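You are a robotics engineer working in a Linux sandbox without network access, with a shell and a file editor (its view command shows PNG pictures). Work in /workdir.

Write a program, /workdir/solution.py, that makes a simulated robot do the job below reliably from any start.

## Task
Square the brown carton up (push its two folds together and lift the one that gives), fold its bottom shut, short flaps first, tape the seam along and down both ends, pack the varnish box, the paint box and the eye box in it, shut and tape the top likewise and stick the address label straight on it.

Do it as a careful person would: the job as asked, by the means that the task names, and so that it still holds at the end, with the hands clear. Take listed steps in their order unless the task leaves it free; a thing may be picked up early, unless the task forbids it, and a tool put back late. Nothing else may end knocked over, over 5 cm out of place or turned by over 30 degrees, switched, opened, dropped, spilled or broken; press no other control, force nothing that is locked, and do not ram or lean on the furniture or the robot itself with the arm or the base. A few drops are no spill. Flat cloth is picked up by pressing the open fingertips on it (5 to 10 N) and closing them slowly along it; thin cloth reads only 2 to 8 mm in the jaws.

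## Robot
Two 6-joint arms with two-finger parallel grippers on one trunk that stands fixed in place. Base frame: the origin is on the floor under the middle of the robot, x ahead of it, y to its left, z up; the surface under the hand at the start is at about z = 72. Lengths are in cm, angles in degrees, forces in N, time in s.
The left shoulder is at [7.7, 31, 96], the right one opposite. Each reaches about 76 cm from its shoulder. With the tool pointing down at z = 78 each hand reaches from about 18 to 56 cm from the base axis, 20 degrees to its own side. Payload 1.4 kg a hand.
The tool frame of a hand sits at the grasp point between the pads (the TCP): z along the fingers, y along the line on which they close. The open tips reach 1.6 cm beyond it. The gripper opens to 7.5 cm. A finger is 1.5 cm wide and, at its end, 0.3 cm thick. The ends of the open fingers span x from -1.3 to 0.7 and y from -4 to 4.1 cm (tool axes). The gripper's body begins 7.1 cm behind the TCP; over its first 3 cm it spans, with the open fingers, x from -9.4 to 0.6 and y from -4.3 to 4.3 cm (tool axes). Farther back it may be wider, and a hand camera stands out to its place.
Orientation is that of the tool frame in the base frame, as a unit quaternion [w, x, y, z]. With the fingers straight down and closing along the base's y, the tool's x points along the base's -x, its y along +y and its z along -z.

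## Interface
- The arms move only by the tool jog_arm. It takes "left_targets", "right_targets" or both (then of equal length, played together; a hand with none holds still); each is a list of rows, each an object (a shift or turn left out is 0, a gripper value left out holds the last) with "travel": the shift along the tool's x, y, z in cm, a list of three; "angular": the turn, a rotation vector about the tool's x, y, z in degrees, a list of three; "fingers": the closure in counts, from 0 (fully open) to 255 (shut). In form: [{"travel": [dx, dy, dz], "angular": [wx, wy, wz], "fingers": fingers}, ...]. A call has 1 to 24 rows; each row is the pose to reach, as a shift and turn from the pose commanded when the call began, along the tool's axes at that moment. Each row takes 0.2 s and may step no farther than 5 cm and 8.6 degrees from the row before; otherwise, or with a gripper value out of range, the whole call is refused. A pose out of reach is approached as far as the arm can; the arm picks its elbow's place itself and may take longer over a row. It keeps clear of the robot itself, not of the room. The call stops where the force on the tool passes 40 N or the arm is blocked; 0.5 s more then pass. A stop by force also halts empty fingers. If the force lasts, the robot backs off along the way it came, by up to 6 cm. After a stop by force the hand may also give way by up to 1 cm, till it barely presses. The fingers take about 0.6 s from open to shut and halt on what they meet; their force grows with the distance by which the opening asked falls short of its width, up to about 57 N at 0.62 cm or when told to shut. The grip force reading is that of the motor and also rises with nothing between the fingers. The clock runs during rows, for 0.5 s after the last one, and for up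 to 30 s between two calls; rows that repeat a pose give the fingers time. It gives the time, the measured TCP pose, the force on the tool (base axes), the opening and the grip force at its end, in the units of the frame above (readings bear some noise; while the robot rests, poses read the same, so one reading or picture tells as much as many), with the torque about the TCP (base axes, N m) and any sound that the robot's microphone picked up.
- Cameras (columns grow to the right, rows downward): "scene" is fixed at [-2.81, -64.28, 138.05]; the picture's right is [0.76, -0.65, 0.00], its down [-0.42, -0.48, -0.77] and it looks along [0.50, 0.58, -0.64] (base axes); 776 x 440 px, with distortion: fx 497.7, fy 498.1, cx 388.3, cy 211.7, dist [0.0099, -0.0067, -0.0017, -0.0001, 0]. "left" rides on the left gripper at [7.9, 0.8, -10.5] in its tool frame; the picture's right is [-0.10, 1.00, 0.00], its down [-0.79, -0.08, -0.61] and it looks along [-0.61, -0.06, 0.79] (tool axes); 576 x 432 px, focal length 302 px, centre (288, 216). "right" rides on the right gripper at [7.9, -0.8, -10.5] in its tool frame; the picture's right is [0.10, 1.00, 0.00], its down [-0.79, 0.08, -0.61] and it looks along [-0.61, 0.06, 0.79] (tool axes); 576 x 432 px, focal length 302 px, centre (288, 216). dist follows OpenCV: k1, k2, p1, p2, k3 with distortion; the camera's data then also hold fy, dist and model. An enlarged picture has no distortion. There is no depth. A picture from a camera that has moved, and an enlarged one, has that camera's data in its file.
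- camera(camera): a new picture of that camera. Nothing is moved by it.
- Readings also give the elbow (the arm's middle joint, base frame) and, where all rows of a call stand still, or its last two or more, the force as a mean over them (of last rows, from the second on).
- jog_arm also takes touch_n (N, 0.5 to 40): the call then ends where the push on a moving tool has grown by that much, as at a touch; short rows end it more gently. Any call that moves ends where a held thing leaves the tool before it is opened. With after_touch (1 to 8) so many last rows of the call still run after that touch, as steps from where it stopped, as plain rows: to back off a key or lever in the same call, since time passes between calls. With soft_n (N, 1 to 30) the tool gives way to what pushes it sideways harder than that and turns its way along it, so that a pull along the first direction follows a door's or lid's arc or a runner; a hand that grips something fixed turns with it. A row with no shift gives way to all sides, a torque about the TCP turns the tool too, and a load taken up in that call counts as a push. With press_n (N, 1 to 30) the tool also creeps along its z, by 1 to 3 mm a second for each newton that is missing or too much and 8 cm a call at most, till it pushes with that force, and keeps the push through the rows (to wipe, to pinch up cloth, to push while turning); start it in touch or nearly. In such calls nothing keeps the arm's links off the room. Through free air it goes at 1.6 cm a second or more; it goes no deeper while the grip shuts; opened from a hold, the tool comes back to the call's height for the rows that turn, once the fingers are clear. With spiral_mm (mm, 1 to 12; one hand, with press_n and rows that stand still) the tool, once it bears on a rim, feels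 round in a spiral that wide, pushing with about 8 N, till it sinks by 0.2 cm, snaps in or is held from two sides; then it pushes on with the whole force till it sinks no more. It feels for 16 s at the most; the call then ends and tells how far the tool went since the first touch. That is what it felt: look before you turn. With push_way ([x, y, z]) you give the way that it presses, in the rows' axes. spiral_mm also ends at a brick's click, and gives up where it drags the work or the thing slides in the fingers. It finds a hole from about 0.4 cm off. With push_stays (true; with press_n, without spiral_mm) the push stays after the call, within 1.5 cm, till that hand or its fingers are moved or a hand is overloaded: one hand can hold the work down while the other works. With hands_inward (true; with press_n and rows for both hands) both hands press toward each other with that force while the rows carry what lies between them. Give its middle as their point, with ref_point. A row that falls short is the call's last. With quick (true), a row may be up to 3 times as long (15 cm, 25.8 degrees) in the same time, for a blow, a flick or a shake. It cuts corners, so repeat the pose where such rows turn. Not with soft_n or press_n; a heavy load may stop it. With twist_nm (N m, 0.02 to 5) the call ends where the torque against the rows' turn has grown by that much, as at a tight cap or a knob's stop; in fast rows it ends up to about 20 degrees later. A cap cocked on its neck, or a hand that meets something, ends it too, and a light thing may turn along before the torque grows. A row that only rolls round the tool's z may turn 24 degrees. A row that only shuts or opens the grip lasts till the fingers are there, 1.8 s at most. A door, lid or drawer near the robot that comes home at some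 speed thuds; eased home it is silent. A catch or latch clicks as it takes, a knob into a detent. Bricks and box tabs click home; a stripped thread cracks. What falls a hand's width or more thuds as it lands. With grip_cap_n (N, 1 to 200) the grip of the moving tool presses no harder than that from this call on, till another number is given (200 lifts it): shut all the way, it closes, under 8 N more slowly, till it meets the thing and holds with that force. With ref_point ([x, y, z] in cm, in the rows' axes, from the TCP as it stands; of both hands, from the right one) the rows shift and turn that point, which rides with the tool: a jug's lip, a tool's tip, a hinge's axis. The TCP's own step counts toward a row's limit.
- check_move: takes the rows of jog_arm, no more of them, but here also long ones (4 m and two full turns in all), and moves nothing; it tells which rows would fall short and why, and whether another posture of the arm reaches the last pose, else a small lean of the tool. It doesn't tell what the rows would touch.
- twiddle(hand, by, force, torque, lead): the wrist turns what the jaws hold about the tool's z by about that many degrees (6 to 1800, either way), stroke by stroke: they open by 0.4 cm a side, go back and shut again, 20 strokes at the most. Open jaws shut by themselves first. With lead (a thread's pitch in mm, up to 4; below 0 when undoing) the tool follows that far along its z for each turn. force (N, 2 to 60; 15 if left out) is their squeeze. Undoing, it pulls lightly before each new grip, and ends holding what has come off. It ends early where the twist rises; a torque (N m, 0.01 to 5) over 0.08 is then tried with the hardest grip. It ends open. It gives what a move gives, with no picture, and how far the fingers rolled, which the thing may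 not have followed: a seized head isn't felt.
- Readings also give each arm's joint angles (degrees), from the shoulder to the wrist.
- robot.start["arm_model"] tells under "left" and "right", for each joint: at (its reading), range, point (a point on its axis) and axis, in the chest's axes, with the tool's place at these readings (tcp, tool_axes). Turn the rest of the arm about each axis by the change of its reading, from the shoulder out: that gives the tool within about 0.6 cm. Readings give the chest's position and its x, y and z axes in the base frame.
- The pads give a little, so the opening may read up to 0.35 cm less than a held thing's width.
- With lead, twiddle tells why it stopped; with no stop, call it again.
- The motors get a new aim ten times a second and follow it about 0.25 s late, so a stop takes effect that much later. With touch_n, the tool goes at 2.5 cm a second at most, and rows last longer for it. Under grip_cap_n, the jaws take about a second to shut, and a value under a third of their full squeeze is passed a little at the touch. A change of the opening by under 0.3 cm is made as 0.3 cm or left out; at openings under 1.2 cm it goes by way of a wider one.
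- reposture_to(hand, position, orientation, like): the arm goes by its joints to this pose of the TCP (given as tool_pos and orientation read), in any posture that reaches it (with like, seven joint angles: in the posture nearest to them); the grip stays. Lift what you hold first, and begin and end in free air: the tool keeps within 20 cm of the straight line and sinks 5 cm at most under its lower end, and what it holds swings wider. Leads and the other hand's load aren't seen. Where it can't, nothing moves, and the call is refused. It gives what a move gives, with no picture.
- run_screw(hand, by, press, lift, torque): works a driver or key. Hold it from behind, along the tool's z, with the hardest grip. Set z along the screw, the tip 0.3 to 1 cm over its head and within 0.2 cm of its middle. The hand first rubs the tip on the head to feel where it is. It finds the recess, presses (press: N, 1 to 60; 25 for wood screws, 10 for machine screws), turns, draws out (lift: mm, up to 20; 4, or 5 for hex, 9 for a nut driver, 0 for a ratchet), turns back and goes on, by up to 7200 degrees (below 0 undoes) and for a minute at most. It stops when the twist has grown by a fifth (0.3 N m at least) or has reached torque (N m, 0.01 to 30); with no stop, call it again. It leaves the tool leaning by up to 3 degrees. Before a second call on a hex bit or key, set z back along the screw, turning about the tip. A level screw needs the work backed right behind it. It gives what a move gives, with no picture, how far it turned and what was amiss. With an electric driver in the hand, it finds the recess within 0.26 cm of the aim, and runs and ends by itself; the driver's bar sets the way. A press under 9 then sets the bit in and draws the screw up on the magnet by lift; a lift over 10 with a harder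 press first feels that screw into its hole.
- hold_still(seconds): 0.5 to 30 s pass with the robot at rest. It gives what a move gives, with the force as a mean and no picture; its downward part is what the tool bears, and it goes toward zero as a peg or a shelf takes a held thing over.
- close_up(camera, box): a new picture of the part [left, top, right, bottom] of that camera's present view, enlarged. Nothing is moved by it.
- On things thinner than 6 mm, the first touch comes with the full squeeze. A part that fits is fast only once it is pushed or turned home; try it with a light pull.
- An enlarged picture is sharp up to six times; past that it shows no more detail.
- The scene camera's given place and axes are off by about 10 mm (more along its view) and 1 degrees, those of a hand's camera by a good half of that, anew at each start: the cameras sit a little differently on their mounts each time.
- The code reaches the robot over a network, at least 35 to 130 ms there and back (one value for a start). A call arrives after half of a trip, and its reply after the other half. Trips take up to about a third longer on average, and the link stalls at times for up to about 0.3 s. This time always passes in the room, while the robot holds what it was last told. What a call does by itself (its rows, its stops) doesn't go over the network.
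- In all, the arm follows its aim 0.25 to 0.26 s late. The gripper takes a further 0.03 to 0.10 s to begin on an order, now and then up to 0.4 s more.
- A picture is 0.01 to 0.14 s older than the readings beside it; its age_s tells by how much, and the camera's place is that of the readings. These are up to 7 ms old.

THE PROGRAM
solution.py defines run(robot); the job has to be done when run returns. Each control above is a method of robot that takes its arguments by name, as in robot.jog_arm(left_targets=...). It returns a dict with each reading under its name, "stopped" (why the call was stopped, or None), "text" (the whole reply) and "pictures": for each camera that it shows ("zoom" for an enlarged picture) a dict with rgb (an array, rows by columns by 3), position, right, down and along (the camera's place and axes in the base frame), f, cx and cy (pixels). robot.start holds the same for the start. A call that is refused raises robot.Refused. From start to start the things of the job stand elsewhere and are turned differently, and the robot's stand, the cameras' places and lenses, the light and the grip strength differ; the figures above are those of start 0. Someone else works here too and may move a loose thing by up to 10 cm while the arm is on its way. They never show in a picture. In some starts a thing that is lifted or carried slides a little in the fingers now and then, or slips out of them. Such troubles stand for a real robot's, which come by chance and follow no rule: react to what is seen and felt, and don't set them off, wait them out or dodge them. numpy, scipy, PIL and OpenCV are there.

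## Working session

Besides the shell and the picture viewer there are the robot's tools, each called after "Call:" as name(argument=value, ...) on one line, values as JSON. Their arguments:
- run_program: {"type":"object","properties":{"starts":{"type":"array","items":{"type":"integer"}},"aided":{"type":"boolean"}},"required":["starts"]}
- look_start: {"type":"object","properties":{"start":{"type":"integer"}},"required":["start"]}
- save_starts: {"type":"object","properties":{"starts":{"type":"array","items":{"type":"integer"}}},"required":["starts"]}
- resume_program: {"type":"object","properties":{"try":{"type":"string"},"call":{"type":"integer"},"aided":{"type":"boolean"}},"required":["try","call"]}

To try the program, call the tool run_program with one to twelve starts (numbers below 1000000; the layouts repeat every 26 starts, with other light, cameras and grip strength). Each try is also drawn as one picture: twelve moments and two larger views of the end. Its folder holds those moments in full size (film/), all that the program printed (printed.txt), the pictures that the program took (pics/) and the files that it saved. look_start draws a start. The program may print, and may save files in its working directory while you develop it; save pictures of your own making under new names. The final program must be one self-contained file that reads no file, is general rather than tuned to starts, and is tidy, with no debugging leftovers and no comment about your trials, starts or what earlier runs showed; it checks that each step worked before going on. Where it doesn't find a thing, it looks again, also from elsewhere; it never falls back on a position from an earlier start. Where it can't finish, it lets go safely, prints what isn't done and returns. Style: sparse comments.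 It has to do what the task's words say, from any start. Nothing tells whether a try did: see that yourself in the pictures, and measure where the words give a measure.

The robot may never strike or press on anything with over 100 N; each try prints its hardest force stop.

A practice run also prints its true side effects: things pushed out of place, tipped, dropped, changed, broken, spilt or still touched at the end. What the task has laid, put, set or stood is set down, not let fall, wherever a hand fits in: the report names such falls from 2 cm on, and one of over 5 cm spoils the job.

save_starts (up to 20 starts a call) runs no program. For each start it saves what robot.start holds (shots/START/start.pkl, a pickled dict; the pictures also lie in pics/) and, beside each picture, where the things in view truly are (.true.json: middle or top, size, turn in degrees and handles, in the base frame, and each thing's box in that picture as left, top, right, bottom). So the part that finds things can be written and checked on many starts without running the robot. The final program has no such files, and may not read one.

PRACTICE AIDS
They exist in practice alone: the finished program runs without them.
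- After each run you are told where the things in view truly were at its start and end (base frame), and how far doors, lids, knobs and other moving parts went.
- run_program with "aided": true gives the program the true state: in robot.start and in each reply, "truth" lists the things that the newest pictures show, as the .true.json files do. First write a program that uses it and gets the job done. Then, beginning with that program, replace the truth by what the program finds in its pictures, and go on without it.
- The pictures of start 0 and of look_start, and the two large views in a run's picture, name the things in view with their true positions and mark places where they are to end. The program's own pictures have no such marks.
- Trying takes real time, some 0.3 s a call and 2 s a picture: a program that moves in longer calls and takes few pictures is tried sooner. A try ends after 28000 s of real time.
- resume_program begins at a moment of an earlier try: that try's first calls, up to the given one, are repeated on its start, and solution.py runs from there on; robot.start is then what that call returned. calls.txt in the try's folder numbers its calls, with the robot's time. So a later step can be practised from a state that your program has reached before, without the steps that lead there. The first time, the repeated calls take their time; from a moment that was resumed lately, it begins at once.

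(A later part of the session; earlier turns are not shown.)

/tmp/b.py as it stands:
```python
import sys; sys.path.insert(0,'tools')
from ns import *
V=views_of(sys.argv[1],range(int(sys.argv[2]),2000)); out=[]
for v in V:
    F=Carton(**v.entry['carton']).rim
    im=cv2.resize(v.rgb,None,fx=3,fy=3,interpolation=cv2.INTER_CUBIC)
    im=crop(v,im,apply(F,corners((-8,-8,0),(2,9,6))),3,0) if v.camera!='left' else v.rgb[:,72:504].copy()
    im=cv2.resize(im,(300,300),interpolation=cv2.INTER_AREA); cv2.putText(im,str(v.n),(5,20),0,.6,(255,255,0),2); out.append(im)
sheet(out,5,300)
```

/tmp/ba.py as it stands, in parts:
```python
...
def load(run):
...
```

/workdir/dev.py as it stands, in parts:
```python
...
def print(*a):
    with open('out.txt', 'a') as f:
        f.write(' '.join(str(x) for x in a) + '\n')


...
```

```bash
cd /workdir && cat src/i_tape.py src/j_pack.py
```

```text
# ------------------------------------------------------------------ taping

ROLLER = vec(14.1, -5, 2.9)
LEG = 6.0  # how far down an end wall the roller goes


def upright(y, z, slope):
    """The gun in the frame of the carton's rim: its roller's middle at (y, z), its handle rising ahead at the slope."""
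    return tip_at(vec(0, y, z), axes(-X, vec(0, -cos(slope), -sin(slope))), ROLLER)


def handle_grips(tilt, way, along):
    return side_grips(tilt, way, vec(along, -1.7, 2.5))


STROKE = np.array([upright(*p) for p in ((-14.5, 1, 95), (-14.5, -LEG, 95), (-2, 1.5, 95), (3, 1.5, 77), (7, 1.5, 62), (9.2, 1.5, 60), (12.8, 1.2, 44),
                                         (12.2, -LEG, 44), (12.4, -LEG, 64), (17, 3, 64))])
USUAL_GRIP = handle_grips(25, 1, -7)


class Taper(Folder):
    def stroke_grips(self):
        tilt, along = grid(np.arange(15, 31, 2.5), np.arange(-9, -5.9))
        return handle_grips(tilt, 1, along), ((tilt - 24) / 8) ** 2 + ((along + 6.5) / 2) ** 2

    def move_gun(self, goals, goal_cost):
        tilt, way, along = grid(np.arange(-30, 31, 10), (-1, 1), (-9, -7))
        usable = (way > 0) | (tilt < 5)
        self.shift('right', self.gun, handle_grips(tilt, way, along)[usable], ((tilt / 30) ** 2 + (along / 7) ** 2)[usable], goals, goal_cost)

    def ready_gun(self):
        """Lay the gun where it can be taken with the grip for taping, if it does not lie so."""
        strained = lambda frames: self.awkward('right', self.gun, frames, handle_grips(vec(20, 25), 1, -7))
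        for _ in range(3):
            if strained(self.gun.at[None])[0] < 5:
                return
            goals = flat(*grid(np.arange(self.edge + 12, 56, 2), np.arange(-62, -45, 2), np.arange(0, 91, 6)))
            d, a = apart(goals, self.gun.at)
            self.move_gun(goals, (d / 10) ** 2 + (a / 40) ** 2 + 4 * strained(goals))

    def sense_grip(self):
        """See along the seam how the gun has turned and slid in the fingers."""
        arm, gun = self.right, self.gun
        self.go('left', self.gaze('left', apply(arm.at @ inv(arm.grip), (7, -2, 2.9)), self.obstacles() + self.other('left'), 25, 36, self.carton.yaw + 90), 7.5)
        arm.load = []
        frames = lambda P: arm.at @ pose(vec(P[:, 0], 0, P[:, 1]), rot(Y, P[:, 2])) @ inv(arm.grip)
        views = [self.picture(c) for c in ('left', 'scene')]
        found = gun.match(views, frames, (0, 0, 0), (0.6, 0.6, 5), 0.4)
        arm.take(gun, inv(gun.at) @ arm.at if found else arm.grip)
        arm.point, gun.at = apply(inv(arm.grip), ROLLER), None
        self.glance(views)

    def hold_shut(self):
        """Press both long flaps down with the left fingers, near the left end."""
        c = self.carton
        lean, way, roll = grid(np.arange(20, 61, 5), np.arange(-10, 11, 10), (90, 270))
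        Rs = rot(Z, way) @ rot(X, -lean) @ DOWN @ rot(Z, roll)
        between = FLAP * (sin(c.near) - sin(c.far)) / 2
        paths = np.stack([c.rim @ tip_at(vec(x, 6.5, z), Rs) for x, z in ((between, 9), (between, 4.5), (0, 0.4))], 1)
        above, on, down = paths[self.choose('left', paths, ((lean - 45) / 10) ** 2 + (way / 8) ** 2, 7.5, self.clutter(), c.blocks(()))]
        self.left.point = TIP
        self.go('left', above, 7.5)
        self.line({'left': on}, {'left': -3 * Z}, step=0.8)
        self.line({'left': down}, {'left': -12 * Z}, step=0.8, rest=2)
        self.line({'left': down}, {'left': -7 * Z}, gaps={'left': 3.2}, rest=3, grip_cap_n=200)
        self.line({'left': down}, {'left': -15 * Z}, rest=1)
        self.carton = c.closed

    def plan_steadying(self):
        """Poses above and on the far flap, beside the tape's lane."""
        Rs = leanings(np.arange(16, 73, 8), 20, 30)
        i, y = grid(np.arange(len(Rs)), (-5, -2, 1, 4, 7))
        paths = np.stack([tip_at(apply(self.carton.rim, vec(5.6, y, z)), Rs[i], END) for z in (4, 0.3)], 1)
        heel = (FLANK @ np.swapaxes(Rs, 1, 2))[..., 2].min(1)
        cost = (3 * np.maximum(1 - heel, 0)) ** 2 + 2 * Rs[:, 2, 2] + 2
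        arm, stroke = self.right, self.carton.rim @ STROKE[2:] @ self.right.grip
        avoid = swept('right', stroke, arm.gap, arm.load) + [(T, half, radius + 4) for T, half, radius in swept('right', stroke[3:], arm.gap)]
        return paths[self.choose('left', paths, cost[i] + (y / 6) ** 2, 0, self.clutter() + avoid, self.carton.blocks(), 1.5)]

    def stroke(self):
        """Roll the tape up the right end, along the seam and down the left end, and cut it there."""
        arm, rim = self.right, self.carton.rim
        Q, trim = rim[:3, :3], np.zeros(3)

        def roll(y, z, slope, along=0.0, up=0.0, free=(1, 1, 1), step=0.6, rest=0):
            if not self.line({'right': shifted(rim @ upright(y, z, slope) @ arm.grip, Q @ trim)}, {'right': Q @ vec(0, along, up)}, step, 4, rest):
                raise Halt('the tape gun was stopped')
            trim[:] += 0.7 * vec(*free) * (vec(0, y, z) - apply(inv(rim), arm.tip))

        on_wall, on_top = (1, 0, 1), (1, 1, 0)
        above, down = self.plan_steadying()
        roll(-14.5, -LEG, 95, step=1.5)
        roll(-13.2, -LEG, 95, rest=1)
        roll(-12.2, -LEG, 95, 5.5, free=on_wall, rest=1)
        for z in (-LEG, -3.3, -0.8):
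            roll(-12.2, z, 95, 5.5, 0.5, on_wall)
        roll(-12.2, 0, 95, 1, free=X)
        roll(-11.8, 1.8, 95, 0.5, free=on_wall)
        roll(-9.6, 1.8, 95, 0.5, -1, on_top)
        for y in (-9.2, -7, -4.5, -2):
            roll(y, 1.5, 95, 0.8, -8, on_top)
        self.line({'left': shifted(self.left.aim, Q @ vec(0, 2, 3))}, step=1.2)
        self.left.point = END
        self.travel('left', above, self.obstacles(), 0)
        self.line({'left': down}, {'left': -15 * Z}, step=1)
        for y, slope in ((0.5, 86), (3, 77), (5.2, 68), (7, 62), (8.3, 60), (9.2, 60)):
            roll(y, 1.5, slope, 0.8, -8, on_top)
        roll(9.2, 1.5, 60, 0, -1, on_top)
        roll(10.5, 2, 44)
        roll(12.8, 1.2, 44)
        roll(12.6, -1, 44, rest=1)
        for z in (-1, -3.5, -LEG):
            roll(12.2, z, 44, -5.5, -0.5 * (z < -1), on_wall)
        roll(12.4, -LEG + 0.5, 64, -4, free=on_wall)
        roll(16, -LEG + 1, 64)
        roll(17, 3, 64, step=1.5)
        self.line({'left': above}, step=1.2)

    def lay_tape(self):
        self.ready_gun()
        grips, cost = self.stroke_grips()
        self.park('left')
        self.pick('right', self.gun, grips, cost, self.carton.rim @ STROKE @ grips[:, None])
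        self.travel('right', self.carton.rim @ STROKE[0] @ self.right.grip, self.obstacles(), pace=0.6)
        self.sense_grip()
        self.hold_shut()
        self.stroke()
        self.park('left')
        self.put('right', self.gun.taken_from)

    def bare_spots(self):
        """The spots along the seam and down both ends that show no tape."""
        rim = self.carton.rim
        lane = np.concatenate([vec(0, -10.9, np.arange(-4, -0.9)), vec(0, np.arange(-9.5, 10), 0.2), vec(0, 10.9, np.arange(-1, -4.1, -1))])
        normals = np.where(lane[:, 2:] > 0, Z, np.sign(lane) * Y) @ rim[:3, :3].T
        points = apply(rim, lane[:, None, None] + vec(np.array([(-1.6, -1, 1, 1.6), (-4.2, -3.4, 3.4, 4.2)]), 0, 0))
        contrast, seen = np.zeros((2, len(lane)))
        for h in HANDS:
            end = apply(rim, vec(0, 8 * SIDE[h], 0))
            self.park(OTHER[h])
            self.go(h, self.gaze(h, end, self.obstacles(), 45, 28, self.carton.yaw + 90 * SIDE[h]), 7.5)
            view = self.picture(h)
            tone, ok = view.sample(cv2.GaussianBlur(tones(view.rgb), (0, 0), 1), points)
            worth = ok.all((1, 2)) * np.maximum((unit(view.pose[:3, 3] - points[:, 0, 0]) * normals).sum(1) - 0.15, 0) ** 2
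            on, beside = np.median(tone[..., 0] - tone[..., 1], 2).T
            contrast, seen = contrast + worth * (on - beside), seen + worth
        return lane[contrast <= 0.12 * seen]

    def move_to(self, place, zone=()):
        """Bring the carton to one of its places, and clear the way for that."""
        if norm(vec(*apart(self.carton.at, flat(**place))) / (3, 7)) > 1:
            self.clear([block(blend(self.carton.at, flat(**place), t), (20, 34, 20)) for t in (0, 0.5, 1)] + list(zone))
            self.carry(replace(self.carton, **place))
            self.look(*HINGES)

    def tape(self):
        rim = inv(self.carton.at) @ self.carton.rim
        keys, load = rim @ STROKE @ USUAL_GRIP, carried(GUN_RODS, USUAL_GRIP)
        x, y, yaw = grid(np.arange(max(38.0, self.edge + 10), 51), np.arange(-24.0, -9), np.arange(35.0, 51, 2))
        off_seam = apply(inv(flat(x, y, yaw)), SHOULDER['left'])[:, 0]
        cost = ((x - 46) / 3) ** 2 + ((y + 19) / 4) ** 2 + ((yaw - 43) / 6) ** 2 + np.maximum(3.5 - off_seam, 0) ** 2
        place = self.station(x, y, yaw, cost, (9, 14), dict(right=keys), load)
        print('  tape place', *place.values())
        self.move_to(place, swept('right', flat(**place) @ keys, 2, load))
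        self.lay_tape()

    def seal(self):
        """Shut and tape the upper flaps, again if any of the seam shows bare."""
        for turn in range(4):
            if self.carton != self.carton.closed:
                self.shut(self.fold_place)
            else:
                self.move_to(self.fold_place)
                if len(self.bare_spots()) == 0:
                    return
            if turn < 3:
                self.tape()
                self.look(*HINGES)
        raise Halt('the tape does not cover the seam')

    def return_gun(self):
        home = self.gun.home
        for _ in range(3):
            if home is None or norm(vec(*apart(self.gun.at, home)) / (2.5, 12)) < 1:
                return
            dx, dy, turn = grid((-1, 0, 1), (-1, 0, 1), (-6, 0, 6))
            self.move_gun(home @ flat(dx, dy, turn, 0), norm(vec(dx, dy, turn / 6)))
            self.still_there('right', self.gun)
        raise Halt('the tape gun is not back in its place')


# ----------------------------------------------------------------- packing

# Where each box goes across the carton. The eye box lies on the paint box.
PLACES = {'varnish box': 3.6, 'paint box': -3.2}


class Packer(Taper):
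    def turn_over(self):
        for _ in range(5):
            before = self.carton
            if before.lower and not before.lying:
                return
            self.carry(Carton(**self.fold_place, lower=90, lying=not before.lying))
            self.look(rivals=[before])
        raise Halt('the carton does not turn over')

    def hand_over(self, box):
        """Lay a box where the right hand can take it, if it does not lie so."""
        strained = lambda frames: self.awkward('right', box, frames, side_grips(vec(10, 10, 15, 15), vec(-1, 1, -1, 1), vec(0, 0, box.grip_height)))
        for _ in range(3):
            if strained(box.at[None])[0] < 4:
                return
            goals, cost = self.box_places()
            self.shift_box(box, goals, cost + apart(goals, box.at)[0] / 20 + 4 * strained(goals))

    def pack_box(self, box):
        self.hand_over(box)
        c, under = self.carton, self.boxes[1]
        x, near_y, z = (*np.clip(under.inside[:2], -3.2, 3.2), under.high[2] + 0.7) if box is self.boxes[2] else (PLACES[box.name], None, 0.7)
        tilt, way, y, lean = grid(np.arange(0, 21, 5), (-1, 1), np.arange(-3.5, 3.6, 0.5), np.arange(-12, 13, 4))
        grips = side_grips(tilt, way, vec(0, 0, box.grip_height))
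        held = lambda x, z, lean: pose(vec(x, y, z), rot(Y, lean) @ rot(Z, -90 * way))
        goals = held(x, z + box.high[1] * np.abs(sin(lean)), lean)
        way_in = np.stack([held(0, 20, -22), held(x / 2, 13, -12), held(x, 9, lean), shifted(goals, 2.5 * Z), goals], 1) @ grips[:, None]
        room = clearance('right', inverse('right', c.at @ way_in)[0], box.width + 1, [], c.blocks()).min(1)
        cost = 6 * np.maximum(2 - room, 0) ** 2 + (lean / 12) ** 2 + ((tilt - 12) / 10) ** 2
        if near_y is not None:
            cost += 4 * np.maximum(np.abs(y - near_y) - 1.5, 0) ** 2
        i = self.pick('right', box, grips, cost, c.at @ way_in)
        self.go('right', c.at @ way_in[i, 0], pace=0.7)
        at = self.glance()
        for T in way_in[i, :4]:
            self.line({'right': at @ T}, step=1.2)
        self.release('right', at @ goals[i], 2.5)
        box.at = None
        for T in way_in[i, 2::-1]:
            self.line({'right': at @ T}, step=1.5)
        if not self.note_if_packed(box):
            self.seek(box)

    def note_if_packed(self, box):
        frames = lambda P: self.carton.at @ flat(*P.T)
        if box.match([self.picture('right', False)], frames, (0, 0, 90, 2.5), (2.5, 3.5, 30, 1), 0.1):
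            box.inside = apply(inv(self.carton.at), box.at[:3, 3])
        box.at = None
        return box.inside is not None

    def seek(self, thing):
        """Find a thing that has got away. A box may have fallen into the carton."""
        if thing in self.boxes and self.carton and self.carton.lower:
            self.go('right', self.gaze('right', self.carton.at[:3, 3], self.obstacles(), 90, 36), 7.5)
            if self.note_if_packed(thing):
                return
        self.search(thing)

    def pack(self):
        for box in self.boxes:
            for _ in range(3):
                if box.inside is None:
                    self.pack_box(box)
            if box.inside is None:
                raise Halt(f'the {box.name} does not get into the carton')
```

```bash
cd /workdir && cat src/k_label.py src/l_job.py exp/full.py
```

```text
# --------------------------------------------------------------- labelling

LENGTH, WIDTH = 11.4, 7.6
LAYING_DIP = 25
LAYING = np.array([(0, 0, 10), (2.2, 0, 7), (2.2, 0, 5.8), (0.9, 0, 3.8), (0.2, 0, 2), (0, 0, 0.7)])  # lets the free end stay where it lands


def pinch(dip, roll):
    """A grip on the label's end in the label's frame, with one finger above the other, dipping by an angle."""
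    return tip_at(vec(1.9 - LENGTH / 2, 0, 0), rot(Y, dip - 90) @ DOWN @ rot(Z, roll))


def label_faces(frames, sag):
    """The label's thirds, the second and the last of which hang down more and more."""
    T, faces = frames @ pose(-LENGTH / 2 * X), []
    for bend in (1, 0.5, 0):
        faces.append(apply(T[:, None], cuboid((0, -WIDTH / 2, 0), (LENGTH / 3, WIDTH / 2, 0))[5]))
        T = T @ pose(LENGTH / 3 * X, rot(Y, bend * sag))
    return [(np.stack(faces, 1), 1 + np.arange(3) / 99)]


class Labeller(Packer):
    pinched = None  # the roll of the left hand while it holds the label
    label_at = None

    def see_label(self, frame, sag, spread):
        """The label's frame near this one, or None, and the views from above that it is sought in."""
        self.travel('right', self.gaze('right', frame[:3, 3], self.obstacles() + self.other('right'), 65, 28, heading(frame[:3, 0])), self.obstacles(), 7.5)
        self.left.load = []
        frames, views = lambda P: frame @ flat(P[:, 0], P[:, 1], P[:, 2], 0), [self.picture(c) for c in ('right', 'scene')]
        P, area, like = fit(views, lambda P: label_faces(frames(P), P[:, 3]), [('white', 'grey dark')], (0, 0, 0, sag), spread)
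        print('  label', P, area, like)
        return frames(P[None])[0] if area > 40 and like > 0.3 else None, views

    def label_places(self):
        return self.carton.rim @ flat(vec(-3.3, 3.3), 0, -90, 0.05)

    def laying_cost(self, roll):
        """For each half of the top, the cost of laying the label there with this roll."""
        return strain('left', self.label_places()[:, None] @ shifted(pinch(LAYING_DIP, roll), LAYING))[1] + (0, 0.5)

    def peel_label(self):
        """Pinch the label's free end and draw it off the feeder."""
        dip, roll = grid(np.arange(0, 46, 5), (90, 270))
        grips = pose(vec(-2.6, 0, 7.6)) @ pinch(dip, roll)
        paths = np.stack([grips @ pose(-5 * Z), grips, shifted(grips, vec(-2, 0, 2)), shifted(grips, vec(-4, 0, 9))], 1)
        cost = (dip / 12) ** 2 + [self.laying_cost(r).min() for r in roll]
        self.left.point = TIP
        for _ in range(4):
            i = self.choose('left', self.feeder.at @ paths, cost, 3, [], self.obstacles(), 1.5)
            self.go('left', self.feeder.at @ paths[i, 0], 3)
            if self.still_there('left', self.feeder):
                break
        before, on, pulled, lifted = self.feeder.at @ paths[i]
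        self.line({'left': before})
        self.line({'left': on}, step=1, rest=1)
        self.grip('left', 0, 6, grip_cap_n=15)
        self.pinched = roll[i]
        self.line({'left': pulled}, step=0.7)
        self.line({'left': lifted}, step=1)

    def wiper(self, goal, spots, avoid):
        """The right hand's pose as a function of its fingertips' place over the label."""
        Rs = leanings(np.arange(8, 41, 8), 20, 30)
        paths = np.stack([goal @ tip_at(vec(*p), Rs, END) for p in spots], 1)
        cost = (Rs[:, 0, 0] * 3) ** 2 + 4 * norm(Rs[:, :, 2] - unit(vec(-0.4, 0, -1)))
        R = Rs[self.choose('right', paths, cost, 0, self.clutter() + avoid, self.carton.blocks(), 1.5)]
        self.right.point = END
        return lambda *p: goal @ tip_at(vec(*p), R, END)

    def lay_label(self):
        """Lay the label on the carton from its free end on, and press that down before the left hand lets go. Gives its frame."""
        arm, roll = self.left, self.pinched
        goal = self.label_places()[self.laying_cost(roll).argmin()]
        arm.load = carried([(vec(0, y, 0), vec(4, y, -3), 2) for y in (-2, 2)], pinch(0, roll))
        self.go('left', goal @ shifted(pinch(LAYING_DIP, roll), LAYING[0]), pace=0.6)
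        seen, views = self.see_label(arm.at @ inv(pinch(0, roll)), 14, (0.6, 0.6, 4, 6))
        if seen is None:
            self.pinched = None
            raise Halt('the label is not in the fingers')
        self.glance(views)
        down = pinch(LAYING_DIP, roll) @ inv(pinch(0, roll)) @ inv(seen) @ arm.at
        over = lambda *d: {'left': goal @ shifted(down, vec(*d))}
        wiper = self.wiper(goal, ((4.5, 0, 5), (4.5, 0, 0), (0, 0, 0)), swept('left', [goal @ down], 1.5))
        for d in LAYING:
            self.line(over(*d), step=0.7)
        self.pinched = None
        self.travel('right', wiper(4.5, 0, 5), self.obstacles(), 0)
        for x in (4.5, 2.2, 0):
            self.line({'right': wiper(x, 0, 1.5)}, step=1)
            self.line({'right': wiper(x, 0, 0)}, {'right': -6 * Z}, step=1, rest=2)
        self.line(over(0, 0, 1.1), gaps={'left': 1.4}, rest=3)
        self.line(over(-3.5, 0, 1.3), step=0.6)
        self.line({**over(-5, 0, 5), 'right': wiper(1, 0, 5)}, step=1)
        return goal

    def rub(self, label):
        """Rub the label down all over, while the left hand keeps the carton from sliding."""
        spot = self.carton.rim @ flat(-1.2 * apply(inv(self.carton.rim), label[:3, 3])[0], 8.5, -90, 0)
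        Rs = rot(Y, np.repeat((30, 45), 2) - 90) @ DOWN @ rot(Z, (90, 270) * 2)
        paths = np.stack([spot @ tip_at(z * Z, Rs) for z in (5, 0.2)], 1)
        above, on = paths[self.choose('left', paths, joint_steps(self.left.q, inverse('left', paths[:, 0])[0]) / 9, 0, self.clutter())]
        path = vec((4.6, -4.6, -4.6, 4.6, 4.6, -4.6), np.repeat((2.4, 0, -2.4), 2), 0)
        wiper = self.wiper(label, [path[0] + 5 * Z, *path], swept('left', [on]))
        self.bring(dict(left=above, right=wiper(*path[0] + 5 * Z)), dict(left=0, right=0))
        self.line(dict(left=on, right=wiper(*path[0])), dict(left=-10 * Z, right=-6 * Z), step=1, rest=1)
        for a, b in zip(path, path[1:]):
            push = {'right': 2 * label[:3, :3] @ unit(b - a) - 6 * Z}
            self.line({'right': wiper(*a)}, push)
            self.line({'right': wiper(*b)}, push, step=1, rest=1)
            print('   rub', b, apply(inv(label), self.right.tip))
        self.line(dict(left=on, right=wiper(*path[-1])))
        self.line(dict(left=above, right=wiper(*path[-1] + 5 * Z)), step=1.5)

    def label(self):
        if self.label_at is None:
            if self.pinched is None:
                self.peel_label()
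            self.label_at = self.lay_label()
        seen = self.see_label(self.label_at, 0, (1, 1, 4, 0))[0]
        if seen is None:
            raise Halt('the label is not to be seen on the carton')
        self.rub(seen)
        if abs(wrap(heading(seen[:3, 0]) - self.carton.yaw - 90, 180)) > 6:
            print('The label is not quite straight.')


# ----------------------------------------------------------------- the job

class Job(Labeller):
    def withdraw(self, hand):
        """Take a hand a little way out of whatever it is doing, in the direction with the most room."""
        arm = self.arms[hand]
        ways = vec(*grid((-1, 0, 1), (-1, 0, 1), (0.3, 1, 2.5)))
        q, room = inverse(hand, shifted(arm.at, unit(ways)[:, None] * vec(1.5, 3.5, 6, 9)[:, None]))
        free = np.minimum(clearance(hand, q, arm.gap, self.obstacles() + self.other(hand), load=arm.load), 4).sum(1)
        best = np.argmax(free + unit(ways)[:, 2] - 99 * (room.min(1) < 0))
        self.line({hand: arm.at})
        if room[best].min() >= 0:
            self.line({hand: forward(hand, q[best, -1])}, step=1.5)

    def let_go(self):
        """Put down what the hands hold, and take them clear."""
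        for h in HANDS:
            self.withdraw(h)
        for h, arm in self.arms.items():
            if arm.held:
                self.put(h, arm.held.taken_from)
            self.park(h)

    def recover(self):
        self.let_go()
        if self.carton:
            self.look(*HINGES)
        for thing in (self.gun, *self.boxes):
            if thing.at is None and thing.taken_from is not None and thing.inside is None:
                self.seek(thing)

    def attempt(self, step):
        """Do a step, and after any trouble take stock and do the rest of it. Gives the trouble that stayed, if any."""
        trouble = None
        for _ in range(4):
            try:
                if trouble:
                    self.recover()
                step()
                return None
            except Halt as why:
                trouble = why
        return trouble

    def steps(self):
        return [('find the things', self.survey), ('square the carton up', self.square_up), ('stand it bottom up', self.stand_square),
                ('shut and tape the bottom', self.seal), ('turn it over', self.turn_over), ('pack the boxes', self.pack),
                ('shut and tape the top', self.seal), ('stick the label on', self.label), ('put the tape gun back', self.return_gun)]


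def run(robot):
    job = Job(robot)
    steps = job.steps()
    for k, (_, step) in enumerate(steps):
        trouble = job.attempt(step)
        if trouble:
            print(f'Not done, because {trouble}:', '; '.join(name for name, _ in steps[k:]))
            break
    trouble = job.attempt(job.let_go)
    if trouble:
        print(f'The hands are not clear, because {trouble}.')

def _init(e, *a):
    Exception.__init__(e, *a)
    print('TROUBLE', G['n'], *a, [f.name for f in traceback.extract_stack() if f.name not in ('<lambda>', 'f', '_init', 'run', 'attempt', 'stage')][-5:])
Halt.__init__ = _init

@patch(Mover)
def release(g, old, hand, goal, *a):
    if g.carton: G['goal'] = inv(g.carton.at) @ goal
    old(g, hand, goal, *a)

@patch(Packer)
def note_if_packed(g, old, box):
    ok = old(g, box)
    if not DRY:
        t = G.get('now', {}).get(box.name)
        print('  inside', box.inside, t and (apply(inv(g.carton.at) @ G['gauge'], t['centre']).round(1), t['yaw'], t['tilt']))
    return ok

@patch(Taper)
def bare_spots(g, old):
    if DRY: return []
    bare = old(g)
    print(G['n'], 'bare', bare[:, 1:].tolist())
    return bare

if DRY:
    fit = lambda v, m, c, guess, *a, **k: (vec(*guess), 99, 1)
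    Job.recover = lambda g: 1 / 0

def stage(k):
    def f(g):
        trouble = g.attempt([*(s for _, s in g.steps()), g.let_go][k])
        if trouble: raise trouble
    return f
run = staged(Job, [(n, stage(k)) for k, n in enumerate('survey square stand seal1 turn pack seal2 label gun clear'.split())])
```

```bash
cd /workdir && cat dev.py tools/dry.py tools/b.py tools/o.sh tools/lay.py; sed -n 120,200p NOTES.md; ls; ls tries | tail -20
```

```text
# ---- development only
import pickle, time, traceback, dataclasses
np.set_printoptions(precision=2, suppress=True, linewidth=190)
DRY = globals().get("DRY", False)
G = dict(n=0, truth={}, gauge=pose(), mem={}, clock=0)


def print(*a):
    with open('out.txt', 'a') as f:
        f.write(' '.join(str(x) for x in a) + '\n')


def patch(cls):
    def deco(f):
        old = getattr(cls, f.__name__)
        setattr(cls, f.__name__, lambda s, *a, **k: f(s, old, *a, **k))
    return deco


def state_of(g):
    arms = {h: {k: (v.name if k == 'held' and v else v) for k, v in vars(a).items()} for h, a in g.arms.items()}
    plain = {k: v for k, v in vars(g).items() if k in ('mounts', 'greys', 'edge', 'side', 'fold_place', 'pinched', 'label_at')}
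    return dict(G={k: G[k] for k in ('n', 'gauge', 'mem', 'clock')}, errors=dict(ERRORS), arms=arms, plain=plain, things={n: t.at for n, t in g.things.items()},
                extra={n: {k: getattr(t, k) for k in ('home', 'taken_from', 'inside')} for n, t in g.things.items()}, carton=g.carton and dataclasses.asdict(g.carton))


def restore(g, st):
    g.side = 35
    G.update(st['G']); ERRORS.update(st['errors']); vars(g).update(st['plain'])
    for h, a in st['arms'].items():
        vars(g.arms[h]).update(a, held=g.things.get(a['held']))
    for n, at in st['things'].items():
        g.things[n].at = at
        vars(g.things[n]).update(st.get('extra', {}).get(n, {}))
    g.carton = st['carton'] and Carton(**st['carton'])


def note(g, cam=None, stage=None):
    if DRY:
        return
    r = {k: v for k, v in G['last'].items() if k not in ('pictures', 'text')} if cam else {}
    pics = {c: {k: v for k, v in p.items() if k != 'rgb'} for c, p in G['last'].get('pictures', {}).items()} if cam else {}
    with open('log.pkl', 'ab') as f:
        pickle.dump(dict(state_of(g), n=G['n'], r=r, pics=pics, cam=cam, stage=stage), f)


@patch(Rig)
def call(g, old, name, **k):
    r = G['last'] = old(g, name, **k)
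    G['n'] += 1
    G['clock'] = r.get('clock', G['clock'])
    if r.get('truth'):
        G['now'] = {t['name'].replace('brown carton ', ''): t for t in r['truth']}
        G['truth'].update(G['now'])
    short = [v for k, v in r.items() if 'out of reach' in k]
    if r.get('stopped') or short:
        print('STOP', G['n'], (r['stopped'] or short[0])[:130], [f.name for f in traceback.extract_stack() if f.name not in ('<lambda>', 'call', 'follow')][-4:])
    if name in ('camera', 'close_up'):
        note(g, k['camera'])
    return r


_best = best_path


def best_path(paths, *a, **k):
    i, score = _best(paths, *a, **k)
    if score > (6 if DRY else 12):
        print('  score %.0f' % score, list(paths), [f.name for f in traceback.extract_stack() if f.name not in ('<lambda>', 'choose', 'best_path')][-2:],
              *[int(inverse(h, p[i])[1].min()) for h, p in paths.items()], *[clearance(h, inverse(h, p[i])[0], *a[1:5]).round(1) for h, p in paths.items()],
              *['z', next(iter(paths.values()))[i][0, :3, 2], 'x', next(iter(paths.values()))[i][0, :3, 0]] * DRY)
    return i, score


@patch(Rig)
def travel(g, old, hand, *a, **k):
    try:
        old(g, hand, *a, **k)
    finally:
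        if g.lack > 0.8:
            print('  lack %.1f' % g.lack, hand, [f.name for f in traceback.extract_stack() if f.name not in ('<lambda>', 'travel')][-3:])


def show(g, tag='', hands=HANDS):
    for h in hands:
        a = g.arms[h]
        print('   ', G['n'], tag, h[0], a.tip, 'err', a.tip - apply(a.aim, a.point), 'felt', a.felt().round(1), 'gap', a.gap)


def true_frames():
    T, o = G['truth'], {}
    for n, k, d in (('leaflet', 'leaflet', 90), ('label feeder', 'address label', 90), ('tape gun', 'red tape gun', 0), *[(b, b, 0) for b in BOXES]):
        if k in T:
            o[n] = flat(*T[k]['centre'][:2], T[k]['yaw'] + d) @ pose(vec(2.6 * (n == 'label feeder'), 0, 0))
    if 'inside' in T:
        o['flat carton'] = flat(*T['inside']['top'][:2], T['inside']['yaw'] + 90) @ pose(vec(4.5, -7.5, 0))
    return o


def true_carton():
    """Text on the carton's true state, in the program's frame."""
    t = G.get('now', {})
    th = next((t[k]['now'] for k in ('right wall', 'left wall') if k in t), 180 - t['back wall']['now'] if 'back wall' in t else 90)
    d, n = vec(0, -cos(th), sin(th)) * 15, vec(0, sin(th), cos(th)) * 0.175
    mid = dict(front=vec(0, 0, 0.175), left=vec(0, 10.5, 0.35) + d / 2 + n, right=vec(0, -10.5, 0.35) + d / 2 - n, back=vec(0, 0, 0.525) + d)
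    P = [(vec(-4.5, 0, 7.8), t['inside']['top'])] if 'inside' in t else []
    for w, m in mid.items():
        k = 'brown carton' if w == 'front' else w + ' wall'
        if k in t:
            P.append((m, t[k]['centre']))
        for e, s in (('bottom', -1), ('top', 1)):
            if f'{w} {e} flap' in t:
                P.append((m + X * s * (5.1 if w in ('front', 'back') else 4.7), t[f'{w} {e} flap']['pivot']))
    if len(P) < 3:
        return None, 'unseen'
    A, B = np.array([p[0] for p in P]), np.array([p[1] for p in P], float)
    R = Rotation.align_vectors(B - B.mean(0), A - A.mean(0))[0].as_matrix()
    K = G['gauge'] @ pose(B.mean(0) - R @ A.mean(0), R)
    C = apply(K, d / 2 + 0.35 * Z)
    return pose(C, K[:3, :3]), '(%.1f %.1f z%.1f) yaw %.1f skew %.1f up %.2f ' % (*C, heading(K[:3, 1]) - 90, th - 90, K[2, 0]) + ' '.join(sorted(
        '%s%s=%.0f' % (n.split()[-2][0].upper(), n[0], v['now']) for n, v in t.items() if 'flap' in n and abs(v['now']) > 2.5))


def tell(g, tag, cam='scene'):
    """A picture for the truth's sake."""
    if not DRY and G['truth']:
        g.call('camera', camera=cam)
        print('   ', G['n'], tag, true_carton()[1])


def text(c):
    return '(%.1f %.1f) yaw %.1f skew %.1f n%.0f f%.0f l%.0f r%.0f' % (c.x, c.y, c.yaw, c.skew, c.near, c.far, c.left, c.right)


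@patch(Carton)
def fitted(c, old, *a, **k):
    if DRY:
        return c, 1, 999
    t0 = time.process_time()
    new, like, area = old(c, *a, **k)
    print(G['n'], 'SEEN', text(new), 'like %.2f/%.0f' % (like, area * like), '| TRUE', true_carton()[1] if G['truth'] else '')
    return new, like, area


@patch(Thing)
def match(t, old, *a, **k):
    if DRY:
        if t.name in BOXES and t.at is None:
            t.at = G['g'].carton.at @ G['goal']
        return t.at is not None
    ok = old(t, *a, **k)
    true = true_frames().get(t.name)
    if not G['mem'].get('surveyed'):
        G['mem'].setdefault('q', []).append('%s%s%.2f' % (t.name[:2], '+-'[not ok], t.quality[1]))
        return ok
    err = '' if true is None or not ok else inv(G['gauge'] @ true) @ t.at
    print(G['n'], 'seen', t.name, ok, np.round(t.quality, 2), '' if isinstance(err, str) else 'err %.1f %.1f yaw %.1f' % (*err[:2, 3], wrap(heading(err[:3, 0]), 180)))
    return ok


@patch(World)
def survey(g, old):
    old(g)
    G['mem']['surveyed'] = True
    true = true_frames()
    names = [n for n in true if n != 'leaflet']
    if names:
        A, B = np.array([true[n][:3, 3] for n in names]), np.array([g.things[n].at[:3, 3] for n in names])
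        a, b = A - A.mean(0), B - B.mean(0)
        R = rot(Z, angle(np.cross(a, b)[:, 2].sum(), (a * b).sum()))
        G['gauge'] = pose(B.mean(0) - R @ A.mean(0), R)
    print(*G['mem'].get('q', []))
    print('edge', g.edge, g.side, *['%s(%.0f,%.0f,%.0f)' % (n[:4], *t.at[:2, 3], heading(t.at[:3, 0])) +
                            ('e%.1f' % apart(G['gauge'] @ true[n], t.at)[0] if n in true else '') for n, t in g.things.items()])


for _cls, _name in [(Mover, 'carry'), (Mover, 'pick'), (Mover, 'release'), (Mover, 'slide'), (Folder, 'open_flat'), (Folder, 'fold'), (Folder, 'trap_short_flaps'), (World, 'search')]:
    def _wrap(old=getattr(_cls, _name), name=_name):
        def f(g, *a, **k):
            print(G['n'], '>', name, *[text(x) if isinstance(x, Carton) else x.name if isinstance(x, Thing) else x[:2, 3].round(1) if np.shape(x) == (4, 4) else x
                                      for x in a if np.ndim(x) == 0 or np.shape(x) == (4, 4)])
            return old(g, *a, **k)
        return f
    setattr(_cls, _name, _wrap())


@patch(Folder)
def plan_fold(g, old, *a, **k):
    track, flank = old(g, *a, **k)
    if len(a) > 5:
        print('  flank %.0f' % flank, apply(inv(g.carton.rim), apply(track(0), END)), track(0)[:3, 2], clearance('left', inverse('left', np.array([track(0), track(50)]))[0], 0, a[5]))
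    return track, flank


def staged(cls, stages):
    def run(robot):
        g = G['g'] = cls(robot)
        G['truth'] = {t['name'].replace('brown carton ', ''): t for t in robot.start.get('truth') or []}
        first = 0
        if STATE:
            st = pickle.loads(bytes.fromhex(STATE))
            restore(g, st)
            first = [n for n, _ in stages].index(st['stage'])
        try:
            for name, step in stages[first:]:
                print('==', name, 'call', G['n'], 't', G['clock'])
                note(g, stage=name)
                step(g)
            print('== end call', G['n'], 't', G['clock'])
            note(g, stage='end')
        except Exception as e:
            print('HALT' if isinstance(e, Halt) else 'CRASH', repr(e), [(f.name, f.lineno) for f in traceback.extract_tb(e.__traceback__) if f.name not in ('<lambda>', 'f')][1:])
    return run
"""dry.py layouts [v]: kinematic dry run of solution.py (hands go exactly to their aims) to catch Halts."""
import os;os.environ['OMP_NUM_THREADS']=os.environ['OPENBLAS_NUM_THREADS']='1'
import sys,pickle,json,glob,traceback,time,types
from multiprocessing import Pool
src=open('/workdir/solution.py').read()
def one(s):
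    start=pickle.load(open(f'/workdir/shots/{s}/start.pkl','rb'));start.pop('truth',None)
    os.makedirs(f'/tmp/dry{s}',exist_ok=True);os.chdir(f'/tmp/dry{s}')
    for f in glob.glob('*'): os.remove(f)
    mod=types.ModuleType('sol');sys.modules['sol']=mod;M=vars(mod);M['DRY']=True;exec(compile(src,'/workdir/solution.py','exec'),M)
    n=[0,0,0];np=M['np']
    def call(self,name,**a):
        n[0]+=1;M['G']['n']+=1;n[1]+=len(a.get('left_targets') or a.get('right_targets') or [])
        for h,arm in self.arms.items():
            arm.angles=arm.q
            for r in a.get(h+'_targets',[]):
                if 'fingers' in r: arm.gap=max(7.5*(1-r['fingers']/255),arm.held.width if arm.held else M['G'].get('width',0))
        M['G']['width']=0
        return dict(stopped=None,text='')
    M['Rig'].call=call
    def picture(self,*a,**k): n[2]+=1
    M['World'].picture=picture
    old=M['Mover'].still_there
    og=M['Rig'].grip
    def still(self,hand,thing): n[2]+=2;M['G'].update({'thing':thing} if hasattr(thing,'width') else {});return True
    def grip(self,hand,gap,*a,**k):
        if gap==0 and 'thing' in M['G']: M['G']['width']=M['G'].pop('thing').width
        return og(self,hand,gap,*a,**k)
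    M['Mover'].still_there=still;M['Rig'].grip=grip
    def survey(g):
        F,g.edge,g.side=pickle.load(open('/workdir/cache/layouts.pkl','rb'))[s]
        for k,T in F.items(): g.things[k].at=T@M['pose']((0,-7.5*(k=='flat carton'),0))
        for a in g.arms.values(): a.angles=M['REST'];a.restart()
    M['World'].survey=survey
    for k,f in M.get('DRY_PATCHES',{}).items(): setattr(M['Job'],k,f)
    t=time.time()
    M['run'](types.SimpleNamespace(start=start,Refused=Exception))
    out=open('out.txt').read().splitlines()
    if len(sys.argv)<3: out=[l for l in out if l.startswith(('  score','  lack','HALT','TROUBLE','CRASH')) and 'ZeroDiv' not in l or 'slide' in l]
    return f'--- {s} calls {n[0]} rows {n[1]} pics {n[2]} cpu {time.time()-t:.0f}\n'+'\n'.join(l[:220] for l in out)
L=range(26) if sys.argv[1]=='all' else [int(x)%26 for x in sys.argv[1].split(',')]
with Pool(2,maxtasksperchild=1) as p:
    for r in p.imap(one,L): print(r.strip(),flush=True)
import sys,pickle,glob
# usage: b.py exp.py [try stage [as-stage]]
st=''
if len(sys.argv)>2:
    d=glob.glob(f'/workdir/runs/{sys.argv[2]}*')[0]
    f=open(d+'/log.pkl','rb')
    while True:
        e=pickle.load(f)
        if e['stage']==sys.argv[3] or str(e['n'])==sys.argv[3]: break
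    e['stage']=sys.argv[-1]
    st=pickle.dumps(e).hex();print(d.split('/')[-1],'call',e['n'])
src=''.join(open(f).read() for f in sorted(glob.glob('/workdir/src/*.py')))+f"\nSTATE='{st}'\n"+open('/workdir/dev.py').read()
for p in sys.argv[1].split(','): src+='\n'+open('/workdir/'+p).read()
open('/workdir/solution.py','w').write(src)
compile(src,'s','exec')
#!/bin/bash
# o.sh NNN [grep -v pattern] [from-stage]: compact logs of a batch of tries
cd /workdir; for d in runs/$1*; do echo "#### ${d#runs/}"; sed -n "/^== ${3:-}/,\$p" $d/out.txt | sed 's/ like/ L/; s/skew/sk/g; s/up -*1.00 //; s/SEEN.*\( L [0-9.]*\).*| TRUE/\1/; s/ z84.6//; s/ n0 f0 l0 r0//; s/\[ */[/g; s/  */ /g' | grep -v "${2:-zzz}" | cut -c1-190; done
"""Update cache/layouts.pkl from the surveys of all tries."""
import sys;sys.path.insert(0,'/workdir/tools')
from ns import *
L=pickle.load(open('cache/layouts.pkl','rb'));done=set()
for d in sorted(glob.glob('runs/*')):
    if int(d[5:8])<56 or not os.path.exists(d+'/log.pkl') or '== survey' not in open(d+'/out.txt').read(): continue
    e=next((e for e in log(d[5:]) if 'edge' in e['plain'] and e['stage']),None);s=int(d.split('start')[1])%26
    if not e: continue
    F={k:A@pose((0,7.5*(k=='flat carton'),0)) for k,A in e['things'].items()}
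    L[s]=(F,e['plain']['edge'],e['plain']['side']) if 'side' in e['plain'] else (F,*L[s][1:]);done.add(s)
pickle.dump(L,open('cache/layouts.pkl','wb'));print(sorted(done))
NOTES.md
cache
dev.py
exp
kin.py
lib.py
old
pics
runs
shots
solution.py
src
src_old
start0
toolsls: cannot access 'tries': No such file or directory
```

```bash
cd /workdir && python3 tools/b.py exp/full.py && time python3 tools/dry.py 11,18 v | sed -n '/== label/,/== gun/p;/^---/p;/TROUBLE/p' | cut -c1-230; python3 - <<'E'
import pickle,numpy as np
L=pickle.load(open('cache/layouts.pkl','rb'))
for s in sorted(L):
    F,e,sd=L[s]
    print(s,e,sd,' '.join('%s(%.0f,%.0f,%.0f)'%(k[:4],T[0,3],T[1,3],np.degrees(np.arctan2(T[1,0],T[0,0]))) for k,T in F.items()))
E
```

```text
--- 11 calls 518 rows 4073 pics 131 cpu 16
== label call 494 t 0
  score 16 ['left'] ['label', 'peel_label'] 38 [1.7 0.3 1.3 5.4] z [ 0.79  0.2  -0.57] x [-0.24  0.97 -0.  ]
  label [ 0.  0.  0. 14.] 99 1
TROUBLE 518 the left hand cannot reach its work ['label', 'lay_label', 'line', 'follow', 'command']
TROUBLE 518 the left hand cannot reach its work ['label', 'lay_label', 'line', 'follow', 'command']
CRASH ZeroDivisionError('division by zero') [('attempt', 1963)]
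--- 18 calls 530 rows 4128 pics 135 cpu 18
--- 18 calls 530 rows 4128 pics 135 cpu 18
== survey call 0 t 0
== square call 0 t 0
  score 8 ['left', 'right'] ['square_up', 'opening_place'] 7 11 [2.3 5.2 5.4 1.8 1.8] [4.1 0.6 5.4 5.4 1.8 1.8] z [ 0.06 -0.44 -0.9 ] x [-1.   -0.04 -0.05]
2 > pick left varnish box
8 > release left [38. 40.]
12 > pick left paint box
18 > release left [40. 22.]
  score 8 ['left', 'right'] ['square_up', 'opening_place'] 7 11 [2.3 5.2 5.4 1.8 1.8] [4.1 0.6 5.4 5.4 1.8 1.8] z [ 0.06 -0.44 -0.9 ] x [-1.   -0.04 -0.05]
24 > slide flat carton [ 42.7 -10.9] {'right': array([[  0., -11.,   1.],
       [ -4., -11.,   1.]]), 'left': array([[ 0., 11.,  1.],
       [-4., 11.,  1.]])}
34 > open_flat 20
== stand call 60 t 0
60 > carry (39.5 -13.0) yaw 0.0 skew 0.0 n0 f0 l0 r0 0.7
== seal1 call 73 t 0
75 > fold right right 110
92 > fold left left 110
110 > trap_short_flaps
  flank 59 [-9.62  3.    6.81] [-0.   -0.64 -0.77] [4.29 0.35]
131 > fold right far 90
  tape place 44.0 -19.0 41.0
148 > carry (44.0 -19.0) yaw 41.0 skew 0.0 n46 f48 l85 r85
159 > pick right tape gun
165 > release right [ 43. -46.]
170 > pick right tape gun
222 > release right [ 43. -46.]
229 > carry (39.5 -13.0) yaw 0.0 skew 0.0 n90 f90 l90 r90
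== turn call 240 t 0
240 > carry (39.5 -13.0) yaw 0.0 skew 0.0 n0 f0 l0 r0
252 > carry (39.5 -13.0) yaw 0.0 skew 0.0 n0 f0 l0 r0
== pack call 265 t 0
265 > pick left varnish box
271 > release left [28. 16.]
275 > pick right varnish box
  score 25 ['right'] ['f', 'pick'] 11 [5.4 5.1 5.4 4.3 1.  0.5 0.4] z [-0.08  0.04 -1.  ] x [-0.86  0.5   0.09]
288 > release right [ 43.1 -13.5] 2.5
295 > pick left paint box
301 > release left [36. 16.]
305 > pick right paint box
  score 70 ['right'] ['f', 'pick'] 1 [ 5.4  5.4  5.4  2.9  0.9 -0.3 -0.4] z [-0.04  0.08 -1.  ] x [-0.5   0.86  0.09]
318 > release right [ 36.3 -14.5] 2.5
325 > pick left eye box
332 > release left [30. 20.]
336 > pick right eye box
  score 24 ['right'] ['f', 'pick'] 2 [5.4 5.4 5.4 2.2 1.1 0.9 0.6] z [ 0.17  0.   -0.98] x [0.98 0.   0.17]
348 > release right [ 36.3 -15. ] 2.5
== seal2 call 355 t 0
357 > fold right right 110
373 > fold left left 110
390 > trap_short_flaps
  flank 59 [-9.62  3.    6.81] [-0.   -0.64 -0.77] [4.29 0.35]
409 > fold right far 90
  tape place 45.0 -20.0 41.0
425 > carry (45.0 -20.0) yaw 41.0 skew 0.0 n46 f48 l85 r85
437 > pick right tape gun
488 > release right [ 43. -46.]
495 > carry (39.5 -13.0) yaw 0.0 skew 0.0 n90 f90 l90 r90
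== label call 505 t 0
  label [ 0.  0.  0. 14.] 99 1
TROUBLE 530 the left hand cannot reach its work ['label', 'lay_label', 'line', 'follow', 'command']
TROUBLE 530 the left hand cannot reach its work ['label', 'lay_label', 'line', 'follow', 'command']
CRASH ZeroDivisionError('division by zero') [('attempt', 1963)]
0 25 30 flat(45,-16,-31) leaf(74,-25,1) labe(62,6,14) tape(48,-59,-9) varn(36,8,-84) pain(46,9,-53) eye (45,22,65)
1 16 30 flat(34,-15,0) leaf(64,-26,-2) labe(60,9,22) varn(47,15,96) pain(28,20,-146) eye (33,1,19) tape(49,-57,7)
2 35 30 flat(51,-21,20) leaf(81,-25,0) labe(55,2,-14) tape(56,-55,3) varn(41,9,49) pain(56,21,82) eye (45,22,26)
3 30.0 40.0 flat(43,-12,12) labe(67,18,-1) varn(52,24,-13) pain(54,10,-84) eye (62,6,-154) tape(51,-53,0) leaf(83,-21,-2)
4 20 35 flat(40,-15,1) leaf(70,-22,0) labe(54,12,0) tape(41,-55,10) varn(32,29,-90) pain(27,3,35) eye (28,20,10)
5 25 25 flat(43,-30,-1) leaf(75,-32,0) labe(57,2,0) tape(45,-64,8) varn(30,0,-90) pain(43,-7,81) eye (48,13,-17)
6 30.0 30.0 flat(45,-24,1) labe(62,10,-1) varn(46,13,144) pain(33,14,-100) eye (40,-3,-171) tape(51,-66,0) leaf(78,-30,4)
7 35.0 35.0 flat(50,-19,2) labe(63,10,-29) varn(41,2,-89) pain(59,25,-7) eye (47,12,164) tape(63,-52,3) leaf(83,-23,3)
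8 25.0 30.0 flat(44,-20,0) labe(58,7,0) varn(32,3,-90) pain(48,7,90) eye (31,16,61) tape(46,-62,0) leaf(75,-30,-0)
9 25 40 flat(48,-9,-32) leaf(76,-10,0) labe(53,12,-19) tape(44,-52,6) varn(35,30,-94) pain(41,12,91) eye (48,27,93)
10 21 35.45942960387383 flat(40,-14,-2) labe(51,27,-12) varn(31,16,-85) pain(51,12,73) eye (42,13,-93) tape(47,-49,6) leaf(71,-9,-4)
11 21 30.4 flat(36,-22,12) labe(55,4,14) varn(30,-3,-179) pain(36,22,-175) eye (43,-0,-81) tape(46,-59,-8) leaf(68,-27,-3)
12 26 31.2 flat(43,-22,1) labe(63,7,0) varn(36,11,140) pain(40,-2,-154) eye (38,23,108) tape(50,-58,12) leaf(80,-25,1)
13 25 40 flat(37,-5,10) leaf(68,-14,1) labe(61,17,12) tape(60,-51,-8) varn(32,24,-6) pain(40,14,85) eye (44,28,23)
14 20 45 flat(41,-1,-8) leaf(71,-13,0) labe(54,21,-0) tape(41,-45,9) varn(28,18,90) pain(37,18,-90) eye (39,27,53)
15 35.0 35.0 flat(47,-17,1) labe(70,9,-29) varn(41,2,-89) pain(55,10,170) eye (45,22,-134) tape(56,-59,0) leaf(78,-25,-9)
16 30.0 40.0 flat(46,-15,-2) labe(67,15,-17) varn(44,14,21) pain(42,5,4) eye (38,29,-117) tape(51,-57,0) leaf(82,-19,-1)
17 26 30 flat(44,-22,1) labe(56,5,-10) varn(30,-3,-49) pain(42,-3,-49) eye (33,15,-34) tape(48,-65,36) leaf(73,-27,-1)
18 21 39.7 flat(37,-6,25) labe(52,30,32) varn(31,13,88) pain(45,14,138) eye (32,32,112) tape(46,-44,0) leaf(71,-15,0)
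19 26 31.3 flat(43,-10,7) labe(62,14,35) varn(45,23,-121) pain(43,9,11) eye (33,12,169) tape(62,-57,-10) leaf(81,-26,-7)
20 26 38.7 flat(43,-10,13) labe(70,14,12) varn(40,21,-48) pain(59,31,-127) eye (49,9,-17) tape(51,-51,0) leaf(79,-18,1)
21 21 38.1 flat(39,-10,0) labe(53,17,0) varn(43,30,-133) pain(47,6,173) eye (29,29,164) tape(46,-52,0) leaf(76,-14,-0)
22 31 39.8 flat(46,-10,2) labe(69,16,-12) varn(47,16,124) pain(56,16,98) eye (49,32,-75) tape(52,-54,7) leaf(81,-21,-8)
23 31 45.2 flat(48,-1,-4) labe(61,21,-15) varn(48,22,-103) pain(54,37,-104) eye (40,36,145) tape(55,-38,22) leaf(82,-1,5)
24 30.0 35.0 flat(43,-13,25) labe(63,16,18) varn(47,13,-133) pain(36,21,-94) eye (47,27,14) tape(51,-51,0) leaf(84,-26,-6)
25 20 30 flat(38,-20,0) leaf(68,-27,-0) labe(52,7,-0) tape(39,-60,9) varn(27,-2,-62) pain(38,-1,32) eye (38,21,71)
real	0m18.006s
user	0m33.748s
sys	0m0.309s
```

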